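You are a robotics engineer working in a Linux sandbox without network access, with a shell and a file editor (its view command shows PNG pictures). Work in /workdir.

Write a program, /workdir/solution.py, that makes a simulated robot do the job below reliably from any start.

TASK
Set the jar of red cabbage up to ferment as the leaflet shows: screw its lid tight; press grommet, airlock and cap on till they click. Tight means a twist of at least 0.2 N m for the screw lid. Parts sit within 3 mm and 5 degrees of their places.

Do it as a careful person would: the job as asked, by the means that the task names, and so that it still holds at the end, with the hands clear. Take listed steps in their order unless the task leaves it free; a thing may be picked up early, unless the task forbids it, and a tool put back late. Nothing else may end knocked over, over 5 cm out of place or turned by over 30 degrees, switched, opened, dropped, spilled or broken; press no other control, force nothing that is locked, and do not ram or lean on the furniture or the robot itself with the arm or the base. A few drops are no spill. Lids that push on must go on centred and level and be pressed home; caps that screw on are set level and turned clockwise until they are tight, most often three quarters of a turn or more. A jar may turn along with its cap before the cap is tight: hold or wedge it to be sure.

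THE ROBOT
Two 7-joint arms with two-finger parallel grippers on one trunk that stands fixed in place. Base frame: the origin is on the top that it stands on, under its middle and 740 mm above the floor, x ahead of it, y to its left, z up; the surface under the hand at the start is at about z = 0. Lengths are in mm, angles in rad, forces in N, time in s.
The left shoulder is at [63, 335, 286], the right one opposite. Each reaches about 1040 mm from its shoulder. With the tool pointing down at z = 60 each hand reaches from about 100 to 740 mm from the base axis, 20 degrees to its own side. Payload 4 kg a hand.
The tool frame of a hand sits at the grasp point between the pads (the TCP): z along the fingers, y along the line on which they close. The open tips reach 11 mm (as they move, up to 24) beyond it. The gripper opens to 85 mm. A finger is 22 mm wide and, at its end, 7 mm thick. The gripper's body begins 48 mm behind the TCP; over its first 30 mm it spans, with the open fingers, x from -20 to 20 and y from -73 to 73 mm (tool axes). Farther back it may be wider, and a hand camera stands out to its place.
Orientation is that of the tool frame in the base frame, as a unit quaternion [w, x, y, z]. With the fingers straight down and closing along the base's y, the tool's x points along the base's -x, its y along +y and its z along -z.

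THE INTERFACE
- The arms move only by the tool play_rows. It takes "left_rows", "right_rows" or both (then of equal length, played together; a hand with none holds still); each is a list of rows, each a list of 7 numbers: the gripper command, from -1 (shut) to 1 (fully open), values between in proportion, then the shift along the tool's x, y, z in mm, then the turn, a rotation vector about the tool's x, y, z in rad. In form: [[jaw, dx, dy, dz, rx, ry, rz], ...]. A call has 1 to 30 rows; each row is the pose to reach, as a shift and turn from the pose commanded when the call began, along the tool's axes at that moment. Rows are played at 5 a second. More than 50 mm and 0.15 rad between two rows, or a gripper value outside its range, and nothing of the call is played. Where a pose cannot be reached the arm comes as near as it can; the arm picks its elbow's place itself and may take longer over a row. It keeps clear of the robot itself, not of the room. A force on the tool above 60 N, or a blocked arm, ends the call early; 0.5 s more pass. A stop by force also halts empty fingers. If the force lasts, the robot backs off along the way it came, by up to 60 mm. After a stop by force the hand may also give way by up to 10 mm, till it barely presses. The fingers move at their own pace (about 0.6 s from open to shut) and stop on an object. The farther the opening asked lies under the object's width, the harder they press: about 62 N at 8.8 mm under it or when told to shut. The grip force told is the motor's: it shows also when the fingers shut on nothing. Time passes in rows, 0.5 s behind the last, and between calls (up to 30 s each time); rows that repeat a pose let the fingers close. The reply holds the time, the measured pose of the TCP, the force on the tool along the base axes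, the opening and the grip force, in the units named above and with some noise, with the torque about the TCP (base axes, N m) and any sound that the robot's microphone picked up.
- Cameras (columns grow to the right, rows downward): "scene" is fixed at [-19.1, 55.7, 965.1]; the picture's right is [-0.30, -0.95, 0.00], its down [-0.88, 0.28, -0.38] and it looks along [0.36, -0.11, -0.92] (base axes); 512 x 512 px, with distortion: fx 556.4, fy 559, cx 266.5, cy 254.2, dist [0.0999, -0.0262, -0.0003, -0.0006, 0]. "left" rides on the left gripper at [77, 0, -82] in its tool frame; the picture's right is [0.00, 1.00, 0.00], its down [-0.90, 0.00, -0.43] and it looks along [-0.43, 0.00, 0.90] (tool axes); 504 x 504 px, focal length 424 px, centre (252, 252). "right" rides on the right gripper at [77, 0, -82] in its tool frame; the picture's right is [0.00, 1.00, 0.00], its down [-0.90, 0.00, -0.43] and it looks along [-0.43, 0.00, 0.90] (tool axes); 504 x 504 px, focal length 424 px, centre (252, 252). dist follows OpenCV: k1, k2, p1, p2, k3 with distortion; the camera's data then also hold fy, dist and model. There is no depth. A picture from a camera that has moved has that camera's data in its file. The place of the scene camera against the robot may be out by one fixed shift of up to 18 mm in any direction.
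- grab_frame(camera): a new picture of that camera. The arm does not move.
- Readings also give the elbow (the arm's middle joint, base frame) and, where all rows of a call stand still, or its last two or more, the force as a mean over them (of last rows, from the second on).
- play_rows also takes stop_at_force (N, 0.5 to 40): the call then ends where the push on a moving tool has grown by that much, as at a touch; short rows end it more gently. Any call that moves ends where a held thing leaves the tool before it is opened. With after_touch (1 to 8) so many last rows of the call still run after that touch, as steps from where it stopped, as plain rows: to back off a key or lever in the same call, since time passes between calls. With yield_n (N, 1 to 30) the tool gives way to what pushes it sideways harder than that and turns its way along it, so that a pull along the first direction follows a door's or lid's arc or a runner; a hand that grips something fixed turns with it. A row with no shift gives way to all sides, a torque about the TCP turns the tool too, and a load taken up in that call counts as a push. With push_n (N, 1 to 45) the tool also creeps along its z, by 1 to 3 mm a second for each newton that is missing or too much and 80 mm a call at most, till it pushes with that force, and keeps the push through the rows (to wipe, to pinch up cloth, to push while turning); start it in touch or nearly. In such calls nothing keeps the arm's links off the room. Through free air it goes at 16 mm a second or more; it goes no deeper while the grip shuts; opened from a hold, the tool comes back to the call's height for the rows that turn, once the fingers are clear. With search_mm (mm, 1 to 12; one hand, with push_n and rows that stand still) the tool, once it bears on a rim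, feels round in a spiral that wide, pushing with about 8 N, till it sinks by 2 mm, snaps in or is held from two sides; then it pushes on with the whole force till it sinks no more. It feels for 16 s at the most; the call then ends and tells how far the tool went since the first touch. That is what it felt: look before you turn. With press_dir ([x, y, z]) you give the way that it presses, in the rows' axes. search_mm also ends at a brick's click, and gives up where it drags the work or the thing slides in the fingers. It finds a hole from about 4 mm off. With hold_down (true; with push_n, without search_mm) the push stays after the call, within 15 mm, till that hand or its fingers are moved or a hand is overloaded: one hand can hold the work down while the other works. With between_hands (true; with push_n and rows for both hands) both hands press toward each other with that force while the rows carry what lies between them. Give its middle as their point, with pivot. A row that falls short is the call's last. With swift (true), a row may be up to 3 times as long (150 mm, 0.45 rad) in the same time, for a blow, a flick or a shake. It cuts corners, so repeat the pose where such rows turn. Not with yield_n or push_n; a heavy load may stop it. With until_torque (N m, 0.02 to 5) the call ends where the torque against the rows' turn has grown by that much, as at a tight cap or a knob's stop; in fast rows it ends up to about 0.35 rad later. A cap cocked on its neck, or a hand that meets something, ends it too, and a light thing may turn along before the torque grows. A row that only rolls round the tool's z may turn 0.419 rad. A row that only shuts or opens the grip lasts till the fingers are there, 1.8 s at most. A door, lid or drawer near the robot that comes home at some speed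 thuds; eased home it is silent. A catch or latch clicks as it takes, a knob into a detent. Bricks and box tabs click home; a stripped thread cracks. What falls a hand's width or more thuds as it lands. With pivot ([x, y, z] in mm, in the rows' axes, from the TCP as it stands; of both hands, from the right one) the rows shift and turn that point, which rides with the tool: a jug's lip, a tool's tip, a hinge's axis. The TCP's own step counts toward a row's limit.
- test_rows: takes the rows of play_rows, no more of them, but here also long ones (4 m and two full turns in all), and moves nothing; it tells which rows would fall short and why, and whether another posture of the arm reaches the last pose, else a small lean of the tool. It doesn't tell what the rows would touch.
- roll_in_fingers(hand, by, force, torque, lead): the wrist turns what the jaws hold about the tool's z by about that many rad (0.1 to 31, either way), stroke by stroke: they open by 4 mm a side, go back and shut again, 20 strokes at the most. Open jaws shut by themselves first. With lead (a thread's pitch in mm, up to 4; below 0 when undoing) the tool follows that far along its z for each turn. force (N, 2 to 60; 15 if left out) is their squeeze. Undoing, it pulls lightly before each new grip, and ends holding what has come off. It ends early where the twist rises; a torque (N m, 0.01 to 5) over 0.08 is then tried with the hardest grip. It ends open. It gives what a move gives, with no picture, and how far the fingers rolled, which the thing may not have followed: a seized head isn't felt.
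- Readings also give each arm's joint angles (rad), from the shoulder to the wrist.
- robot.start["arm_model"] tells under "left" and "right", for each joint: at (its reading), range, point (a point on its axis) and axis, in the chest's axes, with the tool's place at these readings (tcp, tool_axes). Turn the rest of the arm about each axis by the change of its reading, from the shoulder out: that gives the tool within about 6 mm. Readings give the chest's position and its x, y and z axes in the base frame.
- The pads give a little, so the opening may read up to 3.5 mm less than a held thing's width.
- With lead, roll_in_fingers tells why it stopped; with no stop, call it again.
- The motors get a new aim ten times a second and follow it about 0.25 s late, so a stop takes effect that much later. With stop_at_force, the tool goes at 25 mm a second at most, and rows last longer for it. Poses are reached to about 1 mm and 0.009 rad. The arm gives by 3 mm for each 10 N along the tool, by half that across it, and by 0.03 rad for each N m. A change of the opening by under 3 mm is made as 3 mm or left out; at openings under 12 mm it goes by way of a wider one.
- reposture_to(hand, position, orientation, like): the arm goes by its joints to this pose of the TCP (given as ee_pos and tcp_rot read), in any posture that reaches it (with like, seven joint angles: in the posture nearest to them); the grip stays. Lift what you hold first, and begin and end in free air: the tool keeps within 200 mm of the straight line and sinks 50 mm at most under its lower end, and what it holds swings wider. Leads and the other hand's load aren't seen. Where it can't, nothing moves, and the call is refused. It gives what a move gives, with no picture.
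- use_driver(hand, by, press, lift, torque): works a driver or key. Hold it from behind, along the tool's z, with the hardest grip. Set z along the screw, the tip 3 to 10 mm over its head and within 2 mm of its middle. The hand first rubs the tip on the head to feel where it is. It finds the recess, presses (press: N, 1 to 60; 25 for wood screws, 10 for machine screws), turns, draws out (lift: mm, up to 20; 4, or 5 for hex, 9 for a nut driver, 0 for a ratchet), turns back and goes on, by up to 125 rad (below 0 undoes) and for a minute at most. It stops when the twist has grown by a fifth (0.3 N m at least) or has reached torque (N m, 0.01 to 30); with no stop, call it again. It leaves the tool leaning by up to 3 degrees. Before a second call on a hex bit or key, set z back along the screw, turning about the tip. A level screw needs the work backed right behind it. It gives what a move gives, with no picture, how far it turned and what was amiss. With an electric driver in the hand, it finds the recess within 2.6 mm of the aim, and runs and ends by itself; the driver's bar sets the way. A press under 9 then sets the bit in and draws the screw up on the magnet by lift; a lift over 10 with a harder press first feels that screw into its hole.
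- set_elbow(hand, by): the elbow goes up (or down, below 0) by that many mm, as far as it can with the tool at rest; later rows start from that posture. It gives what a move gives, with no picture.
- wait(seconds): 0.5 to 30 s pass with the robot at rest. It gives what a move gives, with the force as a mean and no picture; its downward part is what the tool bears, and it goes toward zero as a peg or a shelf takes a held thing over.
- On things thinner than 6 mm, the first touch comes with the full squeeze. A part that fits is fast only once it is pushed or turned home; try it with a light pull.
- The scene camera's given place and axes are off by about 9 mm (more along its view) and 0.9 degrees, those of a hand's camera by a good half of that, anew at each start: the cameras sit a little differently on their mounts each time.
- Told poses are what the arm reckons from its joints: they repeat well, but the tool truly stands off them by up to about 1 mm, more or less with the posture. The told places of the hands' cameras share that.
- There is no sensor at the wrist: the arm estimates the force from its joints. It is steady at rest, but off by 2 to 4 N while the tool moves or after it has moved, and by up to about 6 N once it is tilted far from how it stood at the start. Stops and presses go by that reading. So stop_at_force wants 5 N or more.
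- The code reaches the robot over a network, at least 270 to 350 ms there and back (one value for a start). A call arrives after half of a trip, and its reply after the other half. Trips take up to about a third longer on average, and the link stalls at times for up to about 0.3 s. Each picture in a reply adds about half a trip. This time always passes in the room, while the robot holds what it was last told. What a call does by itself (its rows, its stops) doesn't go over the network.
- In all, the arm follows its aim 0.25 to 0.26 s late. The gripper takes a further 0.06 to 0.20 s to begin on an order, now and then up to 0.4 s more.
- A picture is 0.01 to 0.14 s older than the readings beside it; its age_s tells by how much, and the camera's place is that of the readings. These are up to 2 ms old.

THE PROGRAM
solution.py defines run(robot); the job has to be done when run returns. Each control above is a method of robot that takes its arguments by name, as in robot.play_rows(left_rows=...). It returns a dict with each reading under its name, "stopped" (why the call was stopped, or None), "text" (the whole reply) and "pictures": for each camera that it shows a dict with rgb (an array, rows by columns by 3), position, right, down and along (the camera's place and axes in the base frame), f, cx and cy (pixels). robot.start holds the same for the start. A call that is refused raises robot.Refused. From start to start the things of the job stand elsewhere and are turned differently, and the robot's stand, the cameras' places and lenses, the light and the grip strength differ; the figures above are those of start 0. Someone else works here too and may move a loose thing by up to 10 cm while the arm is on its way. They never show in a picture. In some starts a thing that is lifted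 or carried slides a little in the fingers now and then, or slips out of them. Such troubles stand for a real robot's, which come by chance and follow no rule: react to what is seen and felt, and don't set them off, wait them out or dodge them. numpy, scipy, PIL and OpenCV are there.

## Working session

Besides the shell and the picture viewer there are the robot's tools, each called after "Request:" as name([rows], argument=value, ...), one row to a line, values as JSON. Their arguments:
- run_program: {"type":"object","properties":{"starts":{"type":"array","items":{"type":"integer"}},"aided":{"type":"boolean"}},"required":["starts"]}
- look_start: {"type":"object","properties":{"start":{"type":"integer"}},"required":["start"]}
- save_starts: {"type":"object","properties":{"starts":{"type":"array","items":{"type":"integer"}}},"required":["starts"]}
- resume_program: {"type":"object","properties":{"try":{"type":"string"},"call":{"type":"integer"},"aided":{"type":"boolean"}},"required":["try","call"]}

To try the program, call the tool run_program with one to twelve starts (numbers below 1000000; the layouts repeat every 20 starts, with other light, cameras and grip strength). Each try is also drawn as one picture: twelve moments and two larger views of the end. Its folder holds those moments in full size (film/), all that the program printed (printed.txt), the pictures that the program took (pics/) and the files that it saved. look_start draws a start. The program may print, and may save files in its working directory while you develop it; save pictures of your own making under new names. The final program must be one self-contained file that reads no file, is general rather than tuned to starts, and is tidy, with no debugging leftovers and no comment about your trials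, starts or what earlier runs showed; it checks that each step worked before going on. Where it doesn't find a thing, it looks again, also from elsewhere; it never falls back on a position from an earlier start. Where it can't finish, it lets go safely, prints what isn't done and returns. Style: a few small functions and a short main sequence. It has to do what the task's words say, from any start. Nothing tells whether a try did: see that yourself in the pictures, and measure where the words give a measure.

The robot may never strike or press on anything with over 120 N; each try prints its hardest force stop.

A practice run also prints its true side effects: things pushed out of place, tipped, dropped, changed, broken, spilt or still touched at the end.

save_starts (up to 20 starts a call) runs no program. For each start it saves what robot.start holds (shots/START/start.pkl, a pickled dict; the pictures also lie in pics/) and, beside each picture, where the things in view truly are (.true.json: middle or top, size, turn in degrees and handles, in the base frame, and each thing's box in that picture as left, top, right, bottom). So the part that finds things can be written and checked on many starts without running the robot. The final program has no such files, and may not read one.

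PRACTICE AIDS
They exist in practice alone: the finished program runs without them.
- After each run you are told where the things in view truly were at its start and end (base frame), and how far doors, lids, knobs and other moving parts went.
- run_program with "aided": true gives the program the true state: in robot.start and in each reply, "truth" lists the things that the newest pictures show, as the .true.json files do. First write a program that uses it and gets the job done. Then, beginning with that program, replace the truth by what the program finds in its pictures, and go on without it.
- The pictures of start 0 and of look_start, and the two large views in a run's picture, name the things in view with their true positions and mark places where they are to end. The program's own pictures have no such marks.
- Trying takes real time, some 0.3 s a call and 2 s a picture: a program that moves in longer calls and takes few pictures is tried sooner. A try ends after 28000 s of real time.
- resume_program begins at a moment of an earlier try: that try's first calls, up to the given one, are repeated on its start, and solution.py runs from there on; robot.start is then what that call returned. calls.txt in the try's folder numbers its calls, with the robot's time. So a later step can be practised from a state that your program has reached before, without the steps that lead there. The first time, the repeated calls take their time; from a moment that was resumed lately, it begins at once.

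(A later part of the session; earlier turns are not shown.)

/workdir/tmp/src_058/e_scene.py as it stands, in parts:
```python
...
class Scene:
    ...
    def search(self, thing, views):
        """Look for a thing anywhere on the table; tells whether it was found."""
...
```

Request:
run_program(starts=[110,111,112,113,114,115,116,117,118,119,120,121], aided=true)

```text
start 110: the program ran to its end; ended at 854 s after 336 calls; force stops 0; side effects: none; picture: runs/058_start110/film.png
truly, at the start (base frame, mm): jar of red cabbage middle [277.0, -51.0, 70.0], turned -114.0 degrees; press grid middle [379.0, -315.0, 16.0], turned -102.0 degrees; stoneware weight middle [441.0, -176.0, 13.0], turned 177.0 degrees; sealing ring middle [253.0, 97.0, 19.0], turned -92.0 degrees; float middle [54.0, 133.0, 17.0], turned -127.0 degrees; screw lid middle [255.0, -264.0, 22.0], turned -129.0 degrees; grommet middle [362.0, 66.0, 36.0], turned -92.0 degrees; airlock cup middle [102.0, 121.0, 18.0], turned 23.0 degrees; airlock cap middle [295.0, 275.0, 8.0], turned 13.0 degrees; leaflet middle [529.0, 80.0, 133.0], turned -90.0 degrees; drying rest middle [298.0, 95.0, 17.0], turned -92.0 degrees; new burr middle [220.0, -410.0, 41.0], turned -90.0 degrees; leaflet middle [721.0, 130.0, 133.0], turned 90.0 degrees; orange t-shirt middle [757.0, -269.0, 36.0], its own corners (two of the hem, then the upper outer ends) [[836.0, -265.0, 5.0], [764.0, -273.0, 5.0], [708.0, -171.0, 5.0], [812.0, -346.0, 5.0]], the middle of its top edge [673.0, -246.0, 9.0], 20% lying open; enamel basin middle [760.0, -260.0, 40.0], turned 90.0 degrees
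truly, at the end (base frame, mm): jar of red cabbage middle [276.0, -51.0, 70.0], turned -114.0 degrees; stoneware weight middle [275.0, -50.0, 122.0], turned 177.0 degrees; float middle [276.0, -51.0, 204.0], turned -127.0 degrees; screw lid middle [276.0, -51.0, 142.0], turned 43.0 degrees; grommet middle [276.0, -51.0, 166.0], turned -91.0 degrees; airlock cup middle [276.0, -51.0, 190.0], turned 150.0 degrees; airlock cap middle [276.0, -51.0, 222.0], turned 14.0 degrees; knurled nut middle [255.0, -540.0, 205.0], turned -90.0 degrees; copper hopper middle [255.0, -540.0, 144.0], turned -90.0 degrees; coffee mill middle [255.0, -540.0, 103.0], turned -90.0 degrees; grounds drawer middle [237.0, -540.0, 44.0], turned -90.0 degrees; scrap tray middle [240.0, -705.0, 14.0], turned -90.0 degrees

start 111: the program ran to its end; ended at 944 s after 342 calls; force stops 0; side effects: none; picture: runs/058_start111/film.png
truly, at the start (base frame, mm): jar of red cabbage middle [326.0, -54.0, 70.0], turned -81.0 degrees; press grid middle [462.0, -209.0, 16.0], turned -41.0 degrees; stoneware weight middle [320.0, -312.0, 13.0], turned -94.0 degrees; sealing ring middle [229.0, 86.0, 19.0], turned -94.0 degrees; float middle [174.0, -2.0, 17.0], turned 116.0 degrees; screw lid middle [308.0, -204.0, 22.0], turned -34.0 degrees; grommet middle [337.0, 51.0, 36.0], turned -94.0 degrees; airlock cup middle [278.0, 252.0, 18.0], turned 2.0 degrees; airlock cap middle [155.0, 222.0, 8.0], turned 166.0 degrees; leaflet middle [520.0, 78.0, 133.0], turned -89.0 degrees; drying rest middle [274.0, 83.0, 17.0], turned -94.0 degrees; leaflet middle [721.0, 130.0, 133.0], turned 90.0 degrees
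truly, at the end (base frame, mm): jar of red cabbage middle [327.0, -54.0, 70.0], turned -80.0 degrees; float middle [327.0, -53.0, 204.0], turned 118.0 degrees; screw lid middle [327.0, -54.0, 142.0], turned 139.0 degrees; grommet middle [327.0, -54.0, 166.0], turned -90.0 degrees; airlock cup middle [327.0, -54.0, 190.0], turned 149.0 degrees; airlock cap middle [327.0, -54.0, 222.0], turned 165.0 degrees; knurled nut middle [255.0, -540.0, 205.0], turned -90.0 degrees; copper hopper middle [255.0, -540.0, 144.0], turned -90.0 degrees; coffee mill middle [255.0, -540.0, 103.0], turned -90.0 degrees; grounds drawer middle [237.0, -540.0, 44.0], turned -90.0 degrees; scrap tray middle [240.0, -705.0, 14.0], turned -90.0 degrees

start 112: the program ran to its end; ended at 888 s after 336 calls; force stops 0; side effects: none; picture: runs/058_start112/film.png
truly, at the start (base frame, mm): jar of red cabbage middle [332.0, -77.0, 70.0], turned -84.0 degrees; press grid middle [114.0, -13.0, 16.0], turned 24.0 degrees; stoneware weight middle [308.0, -264.0, 13.0], turned -128.0 degrees; sealing ring middle [260.0, 50.0, 19.0], turned -90.0 degrees; float middle [153.0, 191.0, 17.0], turned -82.0 degrees; screw lid middle [193.0, -205.0, 22.0], turned 80.0 degrees; grommet middle [370.0, 23.0, 36.0], turned -90.0 degrees; airlock cup middle [165.0, 123.0, 18.0], turned 10.0 degrees; airlock cap middle [272.0, 148.0, 8.0], turned -20.0 degrees; leaflet middle [521.0, 42.0, 133.0], turned -92.0 degrees; drying rest middle [305.0, 50.0, 17.0], turned -90.0 degrees
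truly, at the end (base frame, mm): jar of red cabbage middle [333.0, -77.0, 70.0], turned -84.0 degrees; float middle [333.0, -77.0, 204.0], turned -83.0 degrees; screw lid middle [333.0, -77.0, 142.0], turned -112.0 degrees; grommet middle [333.0, -77.0, 166.0], turned -91.0 degrees; airlock cup middle [333.0, -77.0, 190.0], turned -180.0 degrees; airlock cap middle [333.0, -77.0, 222.0], turned -19.0 degrees; copper hopper middle [255.0, -590.0, 144.0], turned -90.0 degrees; coffee mill middle [255.0, -590.0, 103.0], turned -90.0 degrees; grounds drawer middle [237.0, -590.0, 44.0], turned -90.0 degrees; scrap tray middle [240.0, -755.0, 14.0], turned -90.0 degrees; new burr middle [220.0, -460.0, 41.0], turned -90.0 degrees

start 113: the program ran to its end; ended at 867 s after 335 calls; force stops 0; side effects: none; picture: runs/058_start113/film.png
truly, at the start (base frame, mm): jar of red cabbage middle [278.0, -98.0, 70.0], turned -90.0 degrees; press grid middle [291.0, -206.0, 16.0], turned -93.0 degrees; stoneware weight middle [127.0, -58.0, 13.0], turned 61.0 degrees; sealing ring middle [238.0, 49.0, 19.0], turned -88.0 degrees; float middle [216.0, 220.0, 17.0], turned -10.0 degrees; screw lid middle [329.0, -359.0, 22.0], turned -29.0 degrees; grommet middle [349.0, 26.0, 36.0], turned -88.0 degrees; airlock cup middle [369.0, 127.0, 18.0], turned 158.0 degrees; airlock cap middle [280.0, 273.0, 8.0], turned 170.0 degrees; leaflet middle [508.0, 38.0, 133.0], turned -88.0 degrees; drying rest middle [283.0, 51.0, 17.0], turned -88.0 degrees; leaflet middle [721.0, 80.0, 133.0], turned 90.0 degrees; orange t-shirt middle [757.0, -319.0, 36.0], its own corners (two of the hem, then the upper outer ends) [[836.0, -315.0, 5.0], [764.0, -323.0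, 5.0], [708.0, -221.0, 5.0], [812.0, -396.0, 5.0]], the middle of its top edge [673.0, -296.0, 9.0], 20% lying open
truly, at the end (base frame, mm): jar of red cabbage middle [279.0, -99.0, 70.0], turned -91.0 degrees; stoneware weight middle [278.0, -99.0, 122.0], turned 60.0 degrees; float middle [278.0, -99.0, 204.0], turned -11.0 degrees; screw lid middle [279.0, -99.0, 142.0], turned 142.0 degrees; grommet middle [279.0, -99.0, 166.0], turned -90.0 degrees; airlock cup middle [279.0, -99.0, 190.0], turned 120.0 degrees; airlock cap middle [279.0, -99.0, 222.0], turned 170.0 degrees; copper hopper middle [255.0, -590.0, 144.0], turned -90.0 degrees; coffee mill middle [255.0, -590.0, 103.0], turned -90.0 degrees; grounds drawer middle [237.0, -590.0, 44.0], turned -90.0 degrees; scrap tray middle [240.0, -755.0, 14.0], turned -90.0 degrees; new burr middle [220.0, -460.0, 41.0], turned -90.0 degrees

start 114: the program ran to its end; ended at 921 s after 339 calls; force stops 0; side effects: none; picture: runs/058_start114/film.png
truly, at the start (base frame, mm): jar of red cabbage middle [340.0, -56.0, 70.0], turned -75.0 degrees; press grid middle [96.0, -217.0, 16.0], turned 29.0 degrees; stoneware weight middle [428.0, -205.0, 13.0], turned -98.0 degrees; sealing ring middle [222.0, 86.0, 19.0], turned -91.0 degrees; float middle [204.0, 287.0, 17.0], turned 165.0 degrees; screw lid middle [117.0, -102.0, 22.0], turned 103.0 degrees; grommet middle [331.0, 57.0, 36.0], turned -91.0 degrees; airlock cup middle [379.0, 196.0, 18.0], turned 45.0 degrees; airlock cap middle [112.0, 138.0, 8.0], turned 95.0 degrees; leaflet middle [529.0, 80.0, 133.0], turned -90.0 degrees; drying rest middle [267.0, 85.0, 17.0], turned -91.0 degrees; leaflet middle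 [721.0, 130.0, 133.0], turned 90.0 degrees; orange t-shirt middle [757.0, -269.0, 36.0], its own corners (two of the hem, then the upper outer ends) [[836.0, -264.0, 5.0], [764.0, -272.0, 5.0], [708.0, -171.0, 5.0], [812.0, -346.0, 5.0]], the middle of its top edge [673.0, -246.0, 9.0], 20% lying open; enamel basin middle [760.0, -260.0, 40.0], turned 90.0 degrees
truly, at the end (base frame, mm): jar of red cabbage middle [342.0, -56.0, 70.0], turned -75.0 degrees; stoneware weight middle [343.0, -56.0, 122.0], turned -97.0 degrees; float middle [343.0, -56.0, 204.0], turned 163.0 degrees; screw lid middle [342.0, -56.0, 142.0], turned -85.0 degrees; grommet middle [342.0, -56.0, 166.0], turned -90.0 degrees; airlock cup middle [342.0, -56.0, 190.0], turned 150.0 degrees; airlock cap middle [342.0, -56.0, 222.0], turned 92.0 degrees; copper hopper middle [255.0, -540.0, 144.0], turned -90.0 degrees; coffee mill middle [255.0, -540.0, 103.0], turned -90.0 degrees; grounds drawer middle [237.0, -540.0, 44.0], turned -90.0 degrees; scrap tray middle [240.0, -705.0, 14.0], turned -90.0 degrees

start 115: the program ran to its end; ended at 906 s after 340 calls; force stops 0; side effects: none; picture: runs/058_start115/film.png
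truly, at the start (base frame, mm): jar of red cabbage middle [318.0, -42.0, 70.0], turned -92.0 degrees; press grid middle [363.0, -284.0, 16.0], turned -21.0 degrees; stoneware weight middle [176.0, -82.0, 13.0], turned 8.0 degrees; sealing ring middle [197.0, 103.0, 19.0], turned -77.0 degrees; float middle [227.0, 341.0, 17.0], turned -159.0 degrees; screw lid middle [197.0, -258.0, 22.0], turned 76.0 degrees; grommet middle [310.0, 101.0, 36.0], turned -77.0 degrees; airlock cup middle [266.0, 305.0, 18.0], turned -82.0 degrees; airlock cap middle [314.0, 226.0, 8.0], turned -90.0 degrees; leaflet middle [529.0, 80.0, 133.0], turned -90.0 degrees; drying rest middle [241.0, 113.0, 17.0], turned -77.0 degrees; leaflet middle [721.0, 130.0, 133.0], turned 90.0 degrees; orange t-shirt middle [757.0, -269.0, 36.0], its own corners (two of the hem, then the upper outer ends) [[836.0, -264.0, 5.0], [764.0, -272.0, 5.0], [708.0, -171.0, 5.0], [812.0, -346.0, 5.0]], the middle of its top edge [673.0, -246.0, 9.0], 20% lying open
truly, at the end (base frame, mm): jar of red cabbage middle [319.0, -41.0, 70.0], turned -92.0 degrees; stoneware weight middle [317.0, -41.0, 122.0], turned 4.0 degrees; float middle [320.0, -41.0, 204.0], turned -161.0 degrees; screw lid middle [319.0, -41.0, 142.0], turned -112.0 degrees; grommet middle [319.0, -41.0, 166.0], turned -75.0 degrees; airlock cup middle [319.0, -41.0, 190.0], turned 150.0 degrees; airlock cap middle [319.0, -41.0, 222.0], turned -93.0 degrees; knurled nut middle [255.0, -540.0, 205.0], turned -90.0 degrees; copper hopper middle [255.0, -540.0, 144.0], turned -90.0 degrees; coffee mill middle [255.0, -540.0, 103.0], turned -90.0 degrees; grounds drawer middle [237.0, -540.0, 44.0], turned -90.0 degrees; scrap tray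 middle [240.0, -705.0, 14.0], turned -90.0 degrees

start 116: the program ran to its end; ended at 1054 s after 381 calls; force stops 0; side effects: none; picture: runs/058_start116/film.png
truly, at the start (base frame, mm): jar of red cabbage middle [302.0, -60.0, 70.0], turned -74.0 degrees; press grid middle [155.0, -31.0, 16.0], turned -132.0 degrees; stoneware weight middle [330.0, -241.0, 13.0], turned -6.0 degrees; sealing ring middle [260.0, 100.0, 19.0], turned -90.0 degrees; float middle [164.0, 260.0, 17.0], turned 156.0 degrees; screw lid middle [232.0, -277.0, 22.0], turned -178.0 degrees; grommet middle [370.0, 73.0, 36.0], turned -90.0 degrees; airlock cup middle [349.0, 288.0, 18.0], turned 77.0 degrees; airlock cap middle [315.0, 193.0, 8.0], turned 69.0 degrees; leaflet middle [519.0, 57.0, 133.0], turned -88.0 degrees; leaflet middle [721.0, 130.0, 133.0], turned 90.0 degrees; drying rest middle [305.0, 100.0, 17.0], turned -90.0 degrees; orange t-shirt middle [757.0, -269.0, 36.0], its own corners (two of the hem, then the upper outer ends) [[836.0, -264.0, 5.0], [764.0, -272.0, 5.0], [708.0, -171.0, 5.0], [812.0, -346.0, 5.0]], the middle of its top edge [673.0, -246.0, 9.0], 20% lying open
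truly, at the end (base frame, mm): jar of red cabbage middle [302.0, -58.0, 70.0], turned -72.0 degrees; float middle [303.0, -57.0, 204.0], turned 153.0 degrees; screw lid middle [302.0, -58.0, 142.0], turned -4.0 degrees; grommet middle [302.0, -58.0, 166.0], turned -91.0 degrees; airlock cup middle [302.0, -58.0, 190.0], turned 151.0 degrees; airlock cap middle [302.0, -58.0, 222.0], turned 65.0 degrees; knurled nut middle [255.0, -540.0, 205.0], turned -90.0 degrees; copper hopper middle [255.0, -540.0, 144.0], turned -90.0 degrees; coffee mill middle [255.0, -540.0, 103.0], turned -90.0 degrees; grounds drawer middle [237.0, -540.0, 44.0], turned -90.0 degrees; scrap tray middle [240.0, -705.0, 14.0], turned -90.0 degrees
float: the float is not where it was

start 117: the program ran to its end; ended at 890 s after 333 calls; force stops 0; side effects: none; picture: runs/058_start117/film.png
truly, at the start (base frame, mm): jar of red cabbage middle [309.0, -63.0, 70.0], turned -100.0 degrees; press grid middle [376.0, -354.0, 16.0], turned -65.0 degrees; stoneware weight middle [318.0, -266.0, 13.0], turned -82.0 degrees; sealing ring middle [242.0, 122.0, 19.0], turned -115.0 degrees; float middle [162.0, 248.0, 17.0], turned -125.0 degrees; screw lid middle [152.0, -191.0, 22.0], turned 99.0 degrees; grommet middle [330.0, 50.0, 36.0], turned -115.0 degrees; airlock cup middle [174.0, -38.0, 18.0], turned -147.0 degrees; airlock cap middle [321.0, 258.0, 8.0], turned -10.0 degrees; leaflet middle [525.0, 68.0, 133.0], turned -89.0 degrees; drying rest middle [283.0, 102.0, 17.0], turned -115.0 degrees; leaflet middle [721.0, 130.0, 133.0], turned 90.0 degrees; orange t-shirt middle [757.0, -269.0, 36.0], its own corners (two of the hem, then the upper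 outer ends) [[836.0, -264.0, 5.0], [764.0, -272.0, 5.0], [708.0, -171.0, 5.0], [812.0, -346.0, 5.0]], the middle of its top edge [673.0, -246.0, 9.0], 20% lying open; enamel basin middle [760.0, -260.0, 40.0], turned 90.0 degrees
truly, at the end (base frame, mm): jar of red cabbage middle [310.0, -64.0, 70.0], turned -100.0 degrees; float middle [310.0, -65.0, 204.0], turned -124.0 degrees; screw lid middle [310.0, -64.0, 142.0], turned -87.0 degrees; grommet middle [310.0, -64.0, 166.0], turned -114.0 degrees; airlock cup middle [310.0, -64.0, 190.0], turned 61.0 degrees; airlock cap middle [310.0, -64.0, 222.0], turned -10.0 degrees; knurled nut middle [255.0, -540.0, 205.0], turned -90.0 degrees; copper hopper middle [255.0, -540.0, 144.0], turned -90.0 degrees; coffee mill middle [255.0, -540.0, 103.0], turned -90.0 degrees; grounds drawer middle [237.0, -540.0, 44.0], turned -90.0 degrees; scrap tray middle [240.0, -705.0, 14.0], turned -90.0 degrees

start 118: the program ran to its end; ended at 893 s after 333 calls; force stops 0; side effects: none; picture: runs/058_start118/film.png
truly, at the start (base frame, mm): jar of red cabbage middle [285.0, -114.0, 70.0], turned -90.0 degrees; press grid middle [319.0, -265.0, 16.0], turned -62.0 degrees; stoneware weight middle [95.0, -184.0, 13.0], turned 174.0 degrees; sealing ring middle [174.0, 75.0, 19.0], turned -111.0 degrees; float middle [215.0, 189.0, 17.0], turned 47.0 degrees; screw lid middle [206.0, -262.0, 22.0], turned -153.0 degrees; grommet middle [267.0, 11.0, 36.0], turned -111.0 degrees; airlock cup middle [247.0, 183.0, 18.0], turned -73.0 degrees; airlock cap middle [329.0, 118.0, 8.0], turned -32.0 degrees; leaflet middle [479.0, 30.0, 133.0], turned -90.0 degrees; orange t-shirt middle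 [707.0, -319.0, 36.0], its own corners (two of the hem, then the upper outer ends) [[786.0, -314.0, 5.0], [714.0, -322.0, 5.0], [658.0, -221.0, 5.0], [762.0, -396.0, 5.0]], the middle of its top edge [623.0, -296.0, 9.0], 20% lying open; leaflet middle [671.0, 80.0, 133.0], turned 90.0 degrees; enamel basin middle [710.0, -310.0, 40.0], turned 90.0 degrees; drying rest middle [216.0, 59.0, 17.0], turned -111.0 degrees
truly, at the end (base frame, mm): jar of red cabbage middle [286.0, -115.0, 70.0], turned -90.0 degrees; float middle [286.0, -114.0, 204.0], turned 51.0 degrees; screw lid middle [286.0, -115.0, 142.0], turned 19.0 degrees; grommet middle [286.0, -115.0, 166.0], turned -108.0 degrees; airlock cup middle [286.0, -115.0, 190.0], turned -72.0 degrees; airlock cap middle [286.0, -115.0, 222.0], turned -33.0 degrees; knurled nut middle [205.0, -590.0, 205.0], turned -90.0 degrees; copper hopper middle [205.0, -590.0, 144.0], turned -90.0 degrees; coffee mill middle [205.0, -590.0, 103.0], turned -90.0 degrees; grounds drawer middle [187.0, -590.0, 44.0], turned -90.0 degrees; scrap tray middle [190.0, -755.0, 14.0], turned -90.0 degrees; new burr middle [170.0, -460.0, 41.0], turned -90.0 degrees

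start 119: the program ran to its end; ended at 920 s after 336 calls; force stops 0; side effects: none; picture: runs/058_start119/film.png
truly, at the start (base frame, mm): jar of red cabbage middle [231.0, -90.0, 70.0], turned -99.0 degrees; press grid middle [308.0, -229.0, 16.0], turned 4.0 degrees; stoneware weight middle [400.0, -336.0, 13.0], turned 64.0 degrees; sealing ring middle [183.0, 47.0, 19.0], turned -89.0 degrees; float middle [123.0, 259.0, 17.0], turned -34.0 degrees; screw lid middle [260.0, -343.0, 22.0], turned 76.0 degrees; grommet middle [294.0, 22.0, 36.0], turned -89.0 degrees; airlock cup middle [208.0, -212.0, 18.0], turned -115.0 degrees; airlock cap middle [77.0, 200.0, 8.0], turned 112.0 degrees; leaflet middle [467.0, 4.0, 133.0], turned -88.0 degrees; leaflet middle [671.0, 80.0, 133.0], turned 90.0 degrees; orange t-shirt middle [707.0, -319.0, 36.0], its own corners (two of the hem, then the upper outer ends) [[786.0, -314.0, 5.0], [714.0, -322.0, 5.0], [658.0, -221.0, 5.0], [762.0, -396.0, 5.0]], the middle of its top edge [623.0, -296.0, 9.0], 20% lying open; drying rest middle [228.0, 48.0, 17.0], turned -89.0 degrees; enamel basin middle [710.0, -310.0, 40.0], turned 90.0 degrees
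truly, at the end (base frame, mm): jar of red cabbage middle [232.0, -91.0, 70.0], turned -100.0 degrees; float middle [233.0, -91.0, 205.0], turned -36.0 degrees; screw lid middle [232.0, -91.0, 142.0], turned -108.0 degrees; grommet middle [232.0, -91.0, 166.0], turned -90.0 degrees; airlock cup middle [232.0, -91.0, 190.0], turned 90.0 degrees; airlock cap middle [232.0, -91.0, 222.0], turned 112.0 degrees; knurled nut middle [205.0, -590.0, 205.0], turned -90.0 degrees; copper hopper middle [205.0, -590.0, 144.0], turned -90.0 degrees; coffee mill middle [205.0, -590.0, 103.0], turned -90.0 degrees; grounds drawer middle [187.0, -590.0, 44.0], turned -90.0 degrees; scrap tray middle [190.0, -755.0, 14.0], turned -90.0 degrees; new burr middle [170.0, -460.0, 41.0], turned -90.0 degrees

start 120: the program ran to its end; ended at 1056 s after 382 calls; force stops 0; side effects: none; picture: runs/058_start120/film.png
truly, at the start (base frame, mm): jar of red cabbage middle [268.0, -102.0, 70.0], turned -90.0 degrees; press grid middle [478.0, -232.0, 16.0], turned 173.0 degrees; stoneware weight middle [384.0, -371.0, 13.0], turned 63.0 degrees; sealing ring middle [186.0, 112.0, 19.0], turned -90.0 degrees; screw lid middle [301.0, -233.0, 22.0], turned -8.0 degrees; grommet middle [296.0, 86.0, 36.0], turned -90.0 degrees; airlock cup middle [322.0, 183.0, 18.0], turned 48.0 degrees; airlock cap middle [156.0, -38.0, 8.0], turned 179.0 degrees; leaflet middle [455.0, 94.0, 133.0], turned -90.0 degrees; leaflet middle [721.0, 80.0, 133.0], turned 90.0 degrees; copper hopper middle [255.0, -590.0, 144.0], turned -90.0 degrees; leaflet middle [529.0, -740.0, 133.0], turned -90.0 degrees; coffee mill middle [255.0, -590.0, 103.0], turned -90.0 degrees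; new burr middle [220.0, -460.0, 41.0], turned -90.0 degrees; drying rest middle [231.0, 113.0, 17.0], turned -90.0 degrees; orange t-shirt middle [757.0, -319.0, 36.0], its own corners (two of the hem, then the upper outer ends) [[836.0, -315.0, 5.0], [764.0, -323.0, 5.0], [708.0, -221.0, 5.0], [812.0, -396.0, 5.0]], the middle of its top edge [673.0, -296.0, 9.0], 20% lying open
truly, at the end (base frame, mm): jar of red cabbage middle [269.0, -102.0, 70.0], turned -90.0 degrees; screw lid middle [269.0, -102.0, 142.0], turned 167.0 degrees; grommet middle [269.0, -102.0, 166.0], turned -91.0 degrees; airlock cup middle [269.0, -102.0, 190.0], turned -177.0 degrees; airlock cap middle [269.0, -102.0, 222.0], turned 178.0 degrees; knurled nut middle [255.0, -590.0, 205.0], turned -90.0 degrees; copper hopper middle [255.0, -590.0, 144.0], turned -90.0 degrees; coffee mill middle [255.0, -590.0, 103.0], turned -90.0 degrees; grounds drawer middle [237.0, -590.0, 44.0], turned -90.0 degrees; scrap tray middle [240.0, -755.0, 14.0], turned -90.0 degrees; new burr middle [220.0, -460.0, 41.0], turned -90.0 degrees
screw lid: the screw lid is not where it was

start 121: the program ran to its end; ended at 1042 s after 371 calls; force stops 0; side effects: none; picture: runs/058_start121/film.png
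truly, at the start (base frame, mm): jar of red cabbage middle [280.0, -29.0, 70.0], turned -88.0 degrees; press grid middle [355.0, -247.0, 16.0], turned -90.0 degrees; stoneware weight middle [181.0, -161.0, 13.0], turned -171.0 degrees; sealing ring middle [260.0, 100.0, 19.0], turned -90.0 degrees; float middle [182.0, 239.0, 17.0], turned 13.0 degrees; screw lid middle [226.0, -281.0, 22.0], turned 58.0 degrees; grommet middle [370.0, 73.0, 36.0], turned -90.0 degrees; airlock cup middle [247.0, 192.0, 18.0], turned 142.0 degrees; airlock cap middle [134.0, -26.0, 8.0], turned -89.0 degrees; leaflet middle [529.0, 80.0, 133.0], turned -90.0 degrees; drying rest middle [305.0, 100.0, 17.0], turned -90.0 degrees; new burr middle [220.0, -410.0, 41.0], turned -90.0 degrees; leaflet middle [721.0, 130.0, 133.0], turned 90.0 degrees
truly, at the end (base frame, mm): jar of red cabbage middle [281.0, -30.0, 70.0], turned -88.0 degrees; screw lid middle [281.0, -30.0, 142.0], turned -130.0 degrees; grommet middle [281.0, -30.0, 166.0], turned -90.0 degrees; airlock cup middle [281.0, -30.0, 190.0], turned 164.0 degrees; airlock cap middle [281.0, -30.0, 222.0], turned -93.0 degrees; knurled nut middle [255.0, -540.0, 205.0], turned -90.0 degrees; copper hopper middle [255.0, -540.0, 144.0], turned -90.0 degrees; coffee mill middle [255.0, -540.0, 103.0], turned -90.0 degrees; grounds drawer middle [237.0, -540.0, 44.0], turned -90.0 degrees; scrap tray middle [240.0, -705.0, 14.0], turned -90.0 degrees
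float: the float is not where it was
```

```bash
cd /workdir; for s in 120 121; do echo == $s; grep -a "fit .* float" runs/058_start$s/log.txt | cut -c1-190 | tail -4; done; cat > tmp/margins.py <<'EOF'
import sys,re,glob,collections,numpy as np
sc=collections.defaultdict(list); er=collections.defaultdict(list); F=[]
for d in sorted(sum((glob.glob(f'/workdir/runs/{r}*') for r in sys.argv[1:]),[])):
    step=''; mx=0; snaps=0; tz=0; feel=0
    for l in open(d+'/log.txt',errors='ignore'):
        m=re.search(r'>> (\w+)',l)
        if m: step=m.group(1)
        m=re.search(r'fit pic\d+ (.*?) (\d\.\d\d|-\d\.\d\d).*? err \[(.*?)\]',l)
        if m:
            e=np.array(m.group(3).split(),float); sc[step,m.group(1)].append((float(m.group(2)),d[-3:])); er[step,m.group(1)].append((np.hypot(*e[:2]),d[-3:]))
        m=re.search(r' F \[(.*?)\] Tz (\S+)',l)
        if m:
            mx=max(mx,np.linalg.norm(np.array(m.group(1).split(),float))); snaps+='snap' in l; feel+='sear' in l
            if step=='screw': tz=max(tz,float(m.group(2)))
    print(d[-12:],'maxF %.0f'%mx,'snaps',snaps,'Tz %.2f'%tz,'feel',feel)
for k in sc:
    s=sorted(sc[k]); e=sorted(er[k])
    print('%-12s %-13s n%3d min %s med %.2f | err med %.1f max %s'%(*k,len(s),' '.join('%.2f(%s)'%x for x in s[:3]),s[len(s)//2][0],e[len(e)//2][0],' '.join('%.1f(%s)'%x for x in e[-2:])))
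EOF
python tmp/margins.py 058
```

```text
== 120
328   942 fit pic71 float 0.48/48/50 moved [ 0.2  0.3 -0.3] tilt 0.5 err [1.1 1.9 0.1] true [287.0, -70.0, 331.0] tilt 0
330   945 fit pic72 float 0.51/51/55 moved [-0.  -0.1 -0.1] tilt 0.7 err [ 0.8  1.4 -0.7] true [268.0, -102.0, 258.0] tilt 0
338   961 fit pic73 float 0.51/51/56 moved [-0.8 -0.6  0.4] tilt 0.0 err [0.8 0.9 0.4] true [268.0, -103.0, 204.0] tilt 0
342   966 fit pic74 float 0.52/52/56 moved [-0.8 -0.4  0.3] tilt 0.0 err [0.7 1.  0.3] true [268.0, -103.0, 204.0] tilt 0
== 121
319   924 fit pic69 float 0.50/49/57 moved [ 1.4 -0.4  0.7] tilt 0.0 err [ 1.4 -0.6  0.3] true [245.0, -21.0, 331.0] tilt 0
321   926 fit pic70 float 0.51/51/56 moved [-0.4  0.1  0.3] tilt 0.0 err [ 0.2 -1.2  0.8] true [281.0, -30.0, 257.0] tilt 0
329   944 fit pic71 float 0.54/54/53 moved [ 0.3 -1.4  0.7] tilt 0.0 err [ 0.2 -0.9  0.7] true [281.0, -31.0, 204.0] tilt 0
333   949 fit pic72 float 0.55/54/51 moved [ 0.3 -1.5  0.7] tilt 0.0 err [ 0.2 -0.9  0.7] true [281.0, -31.0, 204.0] tilt 0
058_start110 maxF 41 snaps 3 Tz 0.00 feel 0
058_start111 maxF 39 snaps 3 Tz 0.00 feel 1
058_start112 maxF 40 snaps 3 Tz 0.00 feel 0
058_start113 maxF 40 snaps 3 Tz 0.00 feel 0
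058_start114 maxF 39 snaps 3 Tz 0.00 feel 1
058_start115 maxF 38 snaps 3 Tz 0.00 feel 1
058_start116 maxF 49 snaps 3 Tz 0.00 feel 1
058_start117 maxF 40 snaps 3 Tz 0.00 feel 0
058_start118 maxF 38 snaps 3 Tz 0.00 feel 1
058_start119 maxF 38 snaps 3 Tz 0.00 feel 0
058_start120 maxF 39 snaps 3 Tz 0.00 feel 1
058_start121 maxF 39 snaps 3 Tz 0.00 feel 0
take         press grid    n 24 min 0.55(119) 0.59(111) 0.59(119) med 0.67 | err med 1.0 max 1.6(111) 1.6(115)
set_on       press grid    n 48 min 0.45(119) 0.48(119) 0.49(119) med 0.61 | err med 0.8 max 1.6(115) 1.6(113)
set_on       jar           n 24 min 0.35(119) 0.37(117) 0.39(113) med 0.43 | err med 0.9 max 1.6(115) 2.2(117)
inspect      press grid    n 12 min 0.45(119) 0.59(116) 0.60(115) med 0.67 | err med 0.8 max 1.3(115) 1.3(117)
take         weight        n 24 min 0.52(115) 0.53(116) 0.56(114) med 0.68 | err med 1.0 max 2.1(114) 2.2(114)
set_on       weight        n 36 min 0.49(110) 0.49(112) 0.51(110) med 0.55 | err med 0.9 max 1.8(111) 1.9(111)
inspect      weight        n 12 min 0.55(121) 0.56(115) 0.58(113) med 0.59 | err med 1.2 max 1.6(112) 2.1(111)
take         sealing ring  n 24 min 0.55(121) 0.56(121) 0.58(116) med 0.65 | err med 0.9 max 1.2(117) 1.6(117)
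set_on       sealing ring  n 48 min 0.58(114) 0.60(111) 0.60(119) med 0.70 | err med 0.9 max 1.7(113) 1.8(113)
inspect      sealing ring  n 24 min 0.76(118) 0.77(118) 0.78(120) med 0.84 | err med 0.9 max 1.4(113) 1.7(113)
take         screw lid     n 26 min 0.02(120) 0.59(119) 0.61(120) med 0.70 | err med 1.2 max 1.9(111) 79.3(120)
set_on       screw lid     n 84 min 0.00(116) 0.00(119) 0.49(114) med 0.62 | err med 0.9 max 2.4(119) 2.7(119)
inspect      screw lid     n108 min 0.45(119) 0.47(119) 0.51(115) med 0.59 | err med 0.8 max 1.8(111) 2.0(111)
take         grommet       n 24 min 0.74(112) 0.78(118) 0.79(118) med 0.87 | err med 0.8 max 1.2(113) 1.2(115)
set_on       grommet       n 36 min 0.60(114) 0.63(116) 0.65(115) med 0.70 | err med 0.9 max 2.0(113) 2.4(117)
inspect      grommet       n 24 min 0.71(113) 0.71(113) 0.71(118) med 0.79 | err med 0.9 max 1.4(113) 1.4(115)
take         airlock cup   n 24 min 0.41(119) 0.44(119) 0.57(116) med 0.71 | err med 1.0 max 2.1(116) 2.1(116)
set_on       airlock cup   n 84 min 0.26(119) 0.36(119) 0.38(119) med 0.77 | err med 0.9 max 2.1(119) 2.5(111)
inspect      airlock cup   n 48 min 0.59(119) 0.62(119) 0.69(118) med 0.78 | err med 0.8 max 1.5(111) 1.5(111)
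take         float         n 28 min 0.00(116) 0.00(121) 0.54(120) med 0.63 | err med 0.9 max 89.0(116) 96.7(121)
set_on       float         n 36 min 0.47(118) 0.48(119) 0.48(120) med 0.57 | err med 1.2 max 1.9(112) 2.2(120)
inspect      float         n 24 min 0.46(116) 0.46(118) 0.46(118) med 0.51 | err med 1.1 max 1.8(113) 1.8(116)
take         airlock cap   n 24 min 0.57(112) 0.59(112) 0.59(118) med 0.67 | err med 0.9 max 1.6(113) 1.7(111)
set_on       airlock cap   n 36 min 0.60(115) 0.60(118) 0.64(116) med 0.71 | err med 0.9 max 1.7(113) 1.8(113)
inspect      airlock cap   n 24 min 0.62(118) 0.63(118) 0.65(115) med 0.69 | err med 0.9 max 1.6(112) 1.7(116)
hand_over    airlock cup   n  2 min 0.46(120) 0.57(120) med 0.57 | err med 1.1 max 0.9(120) 1.1(120)
```

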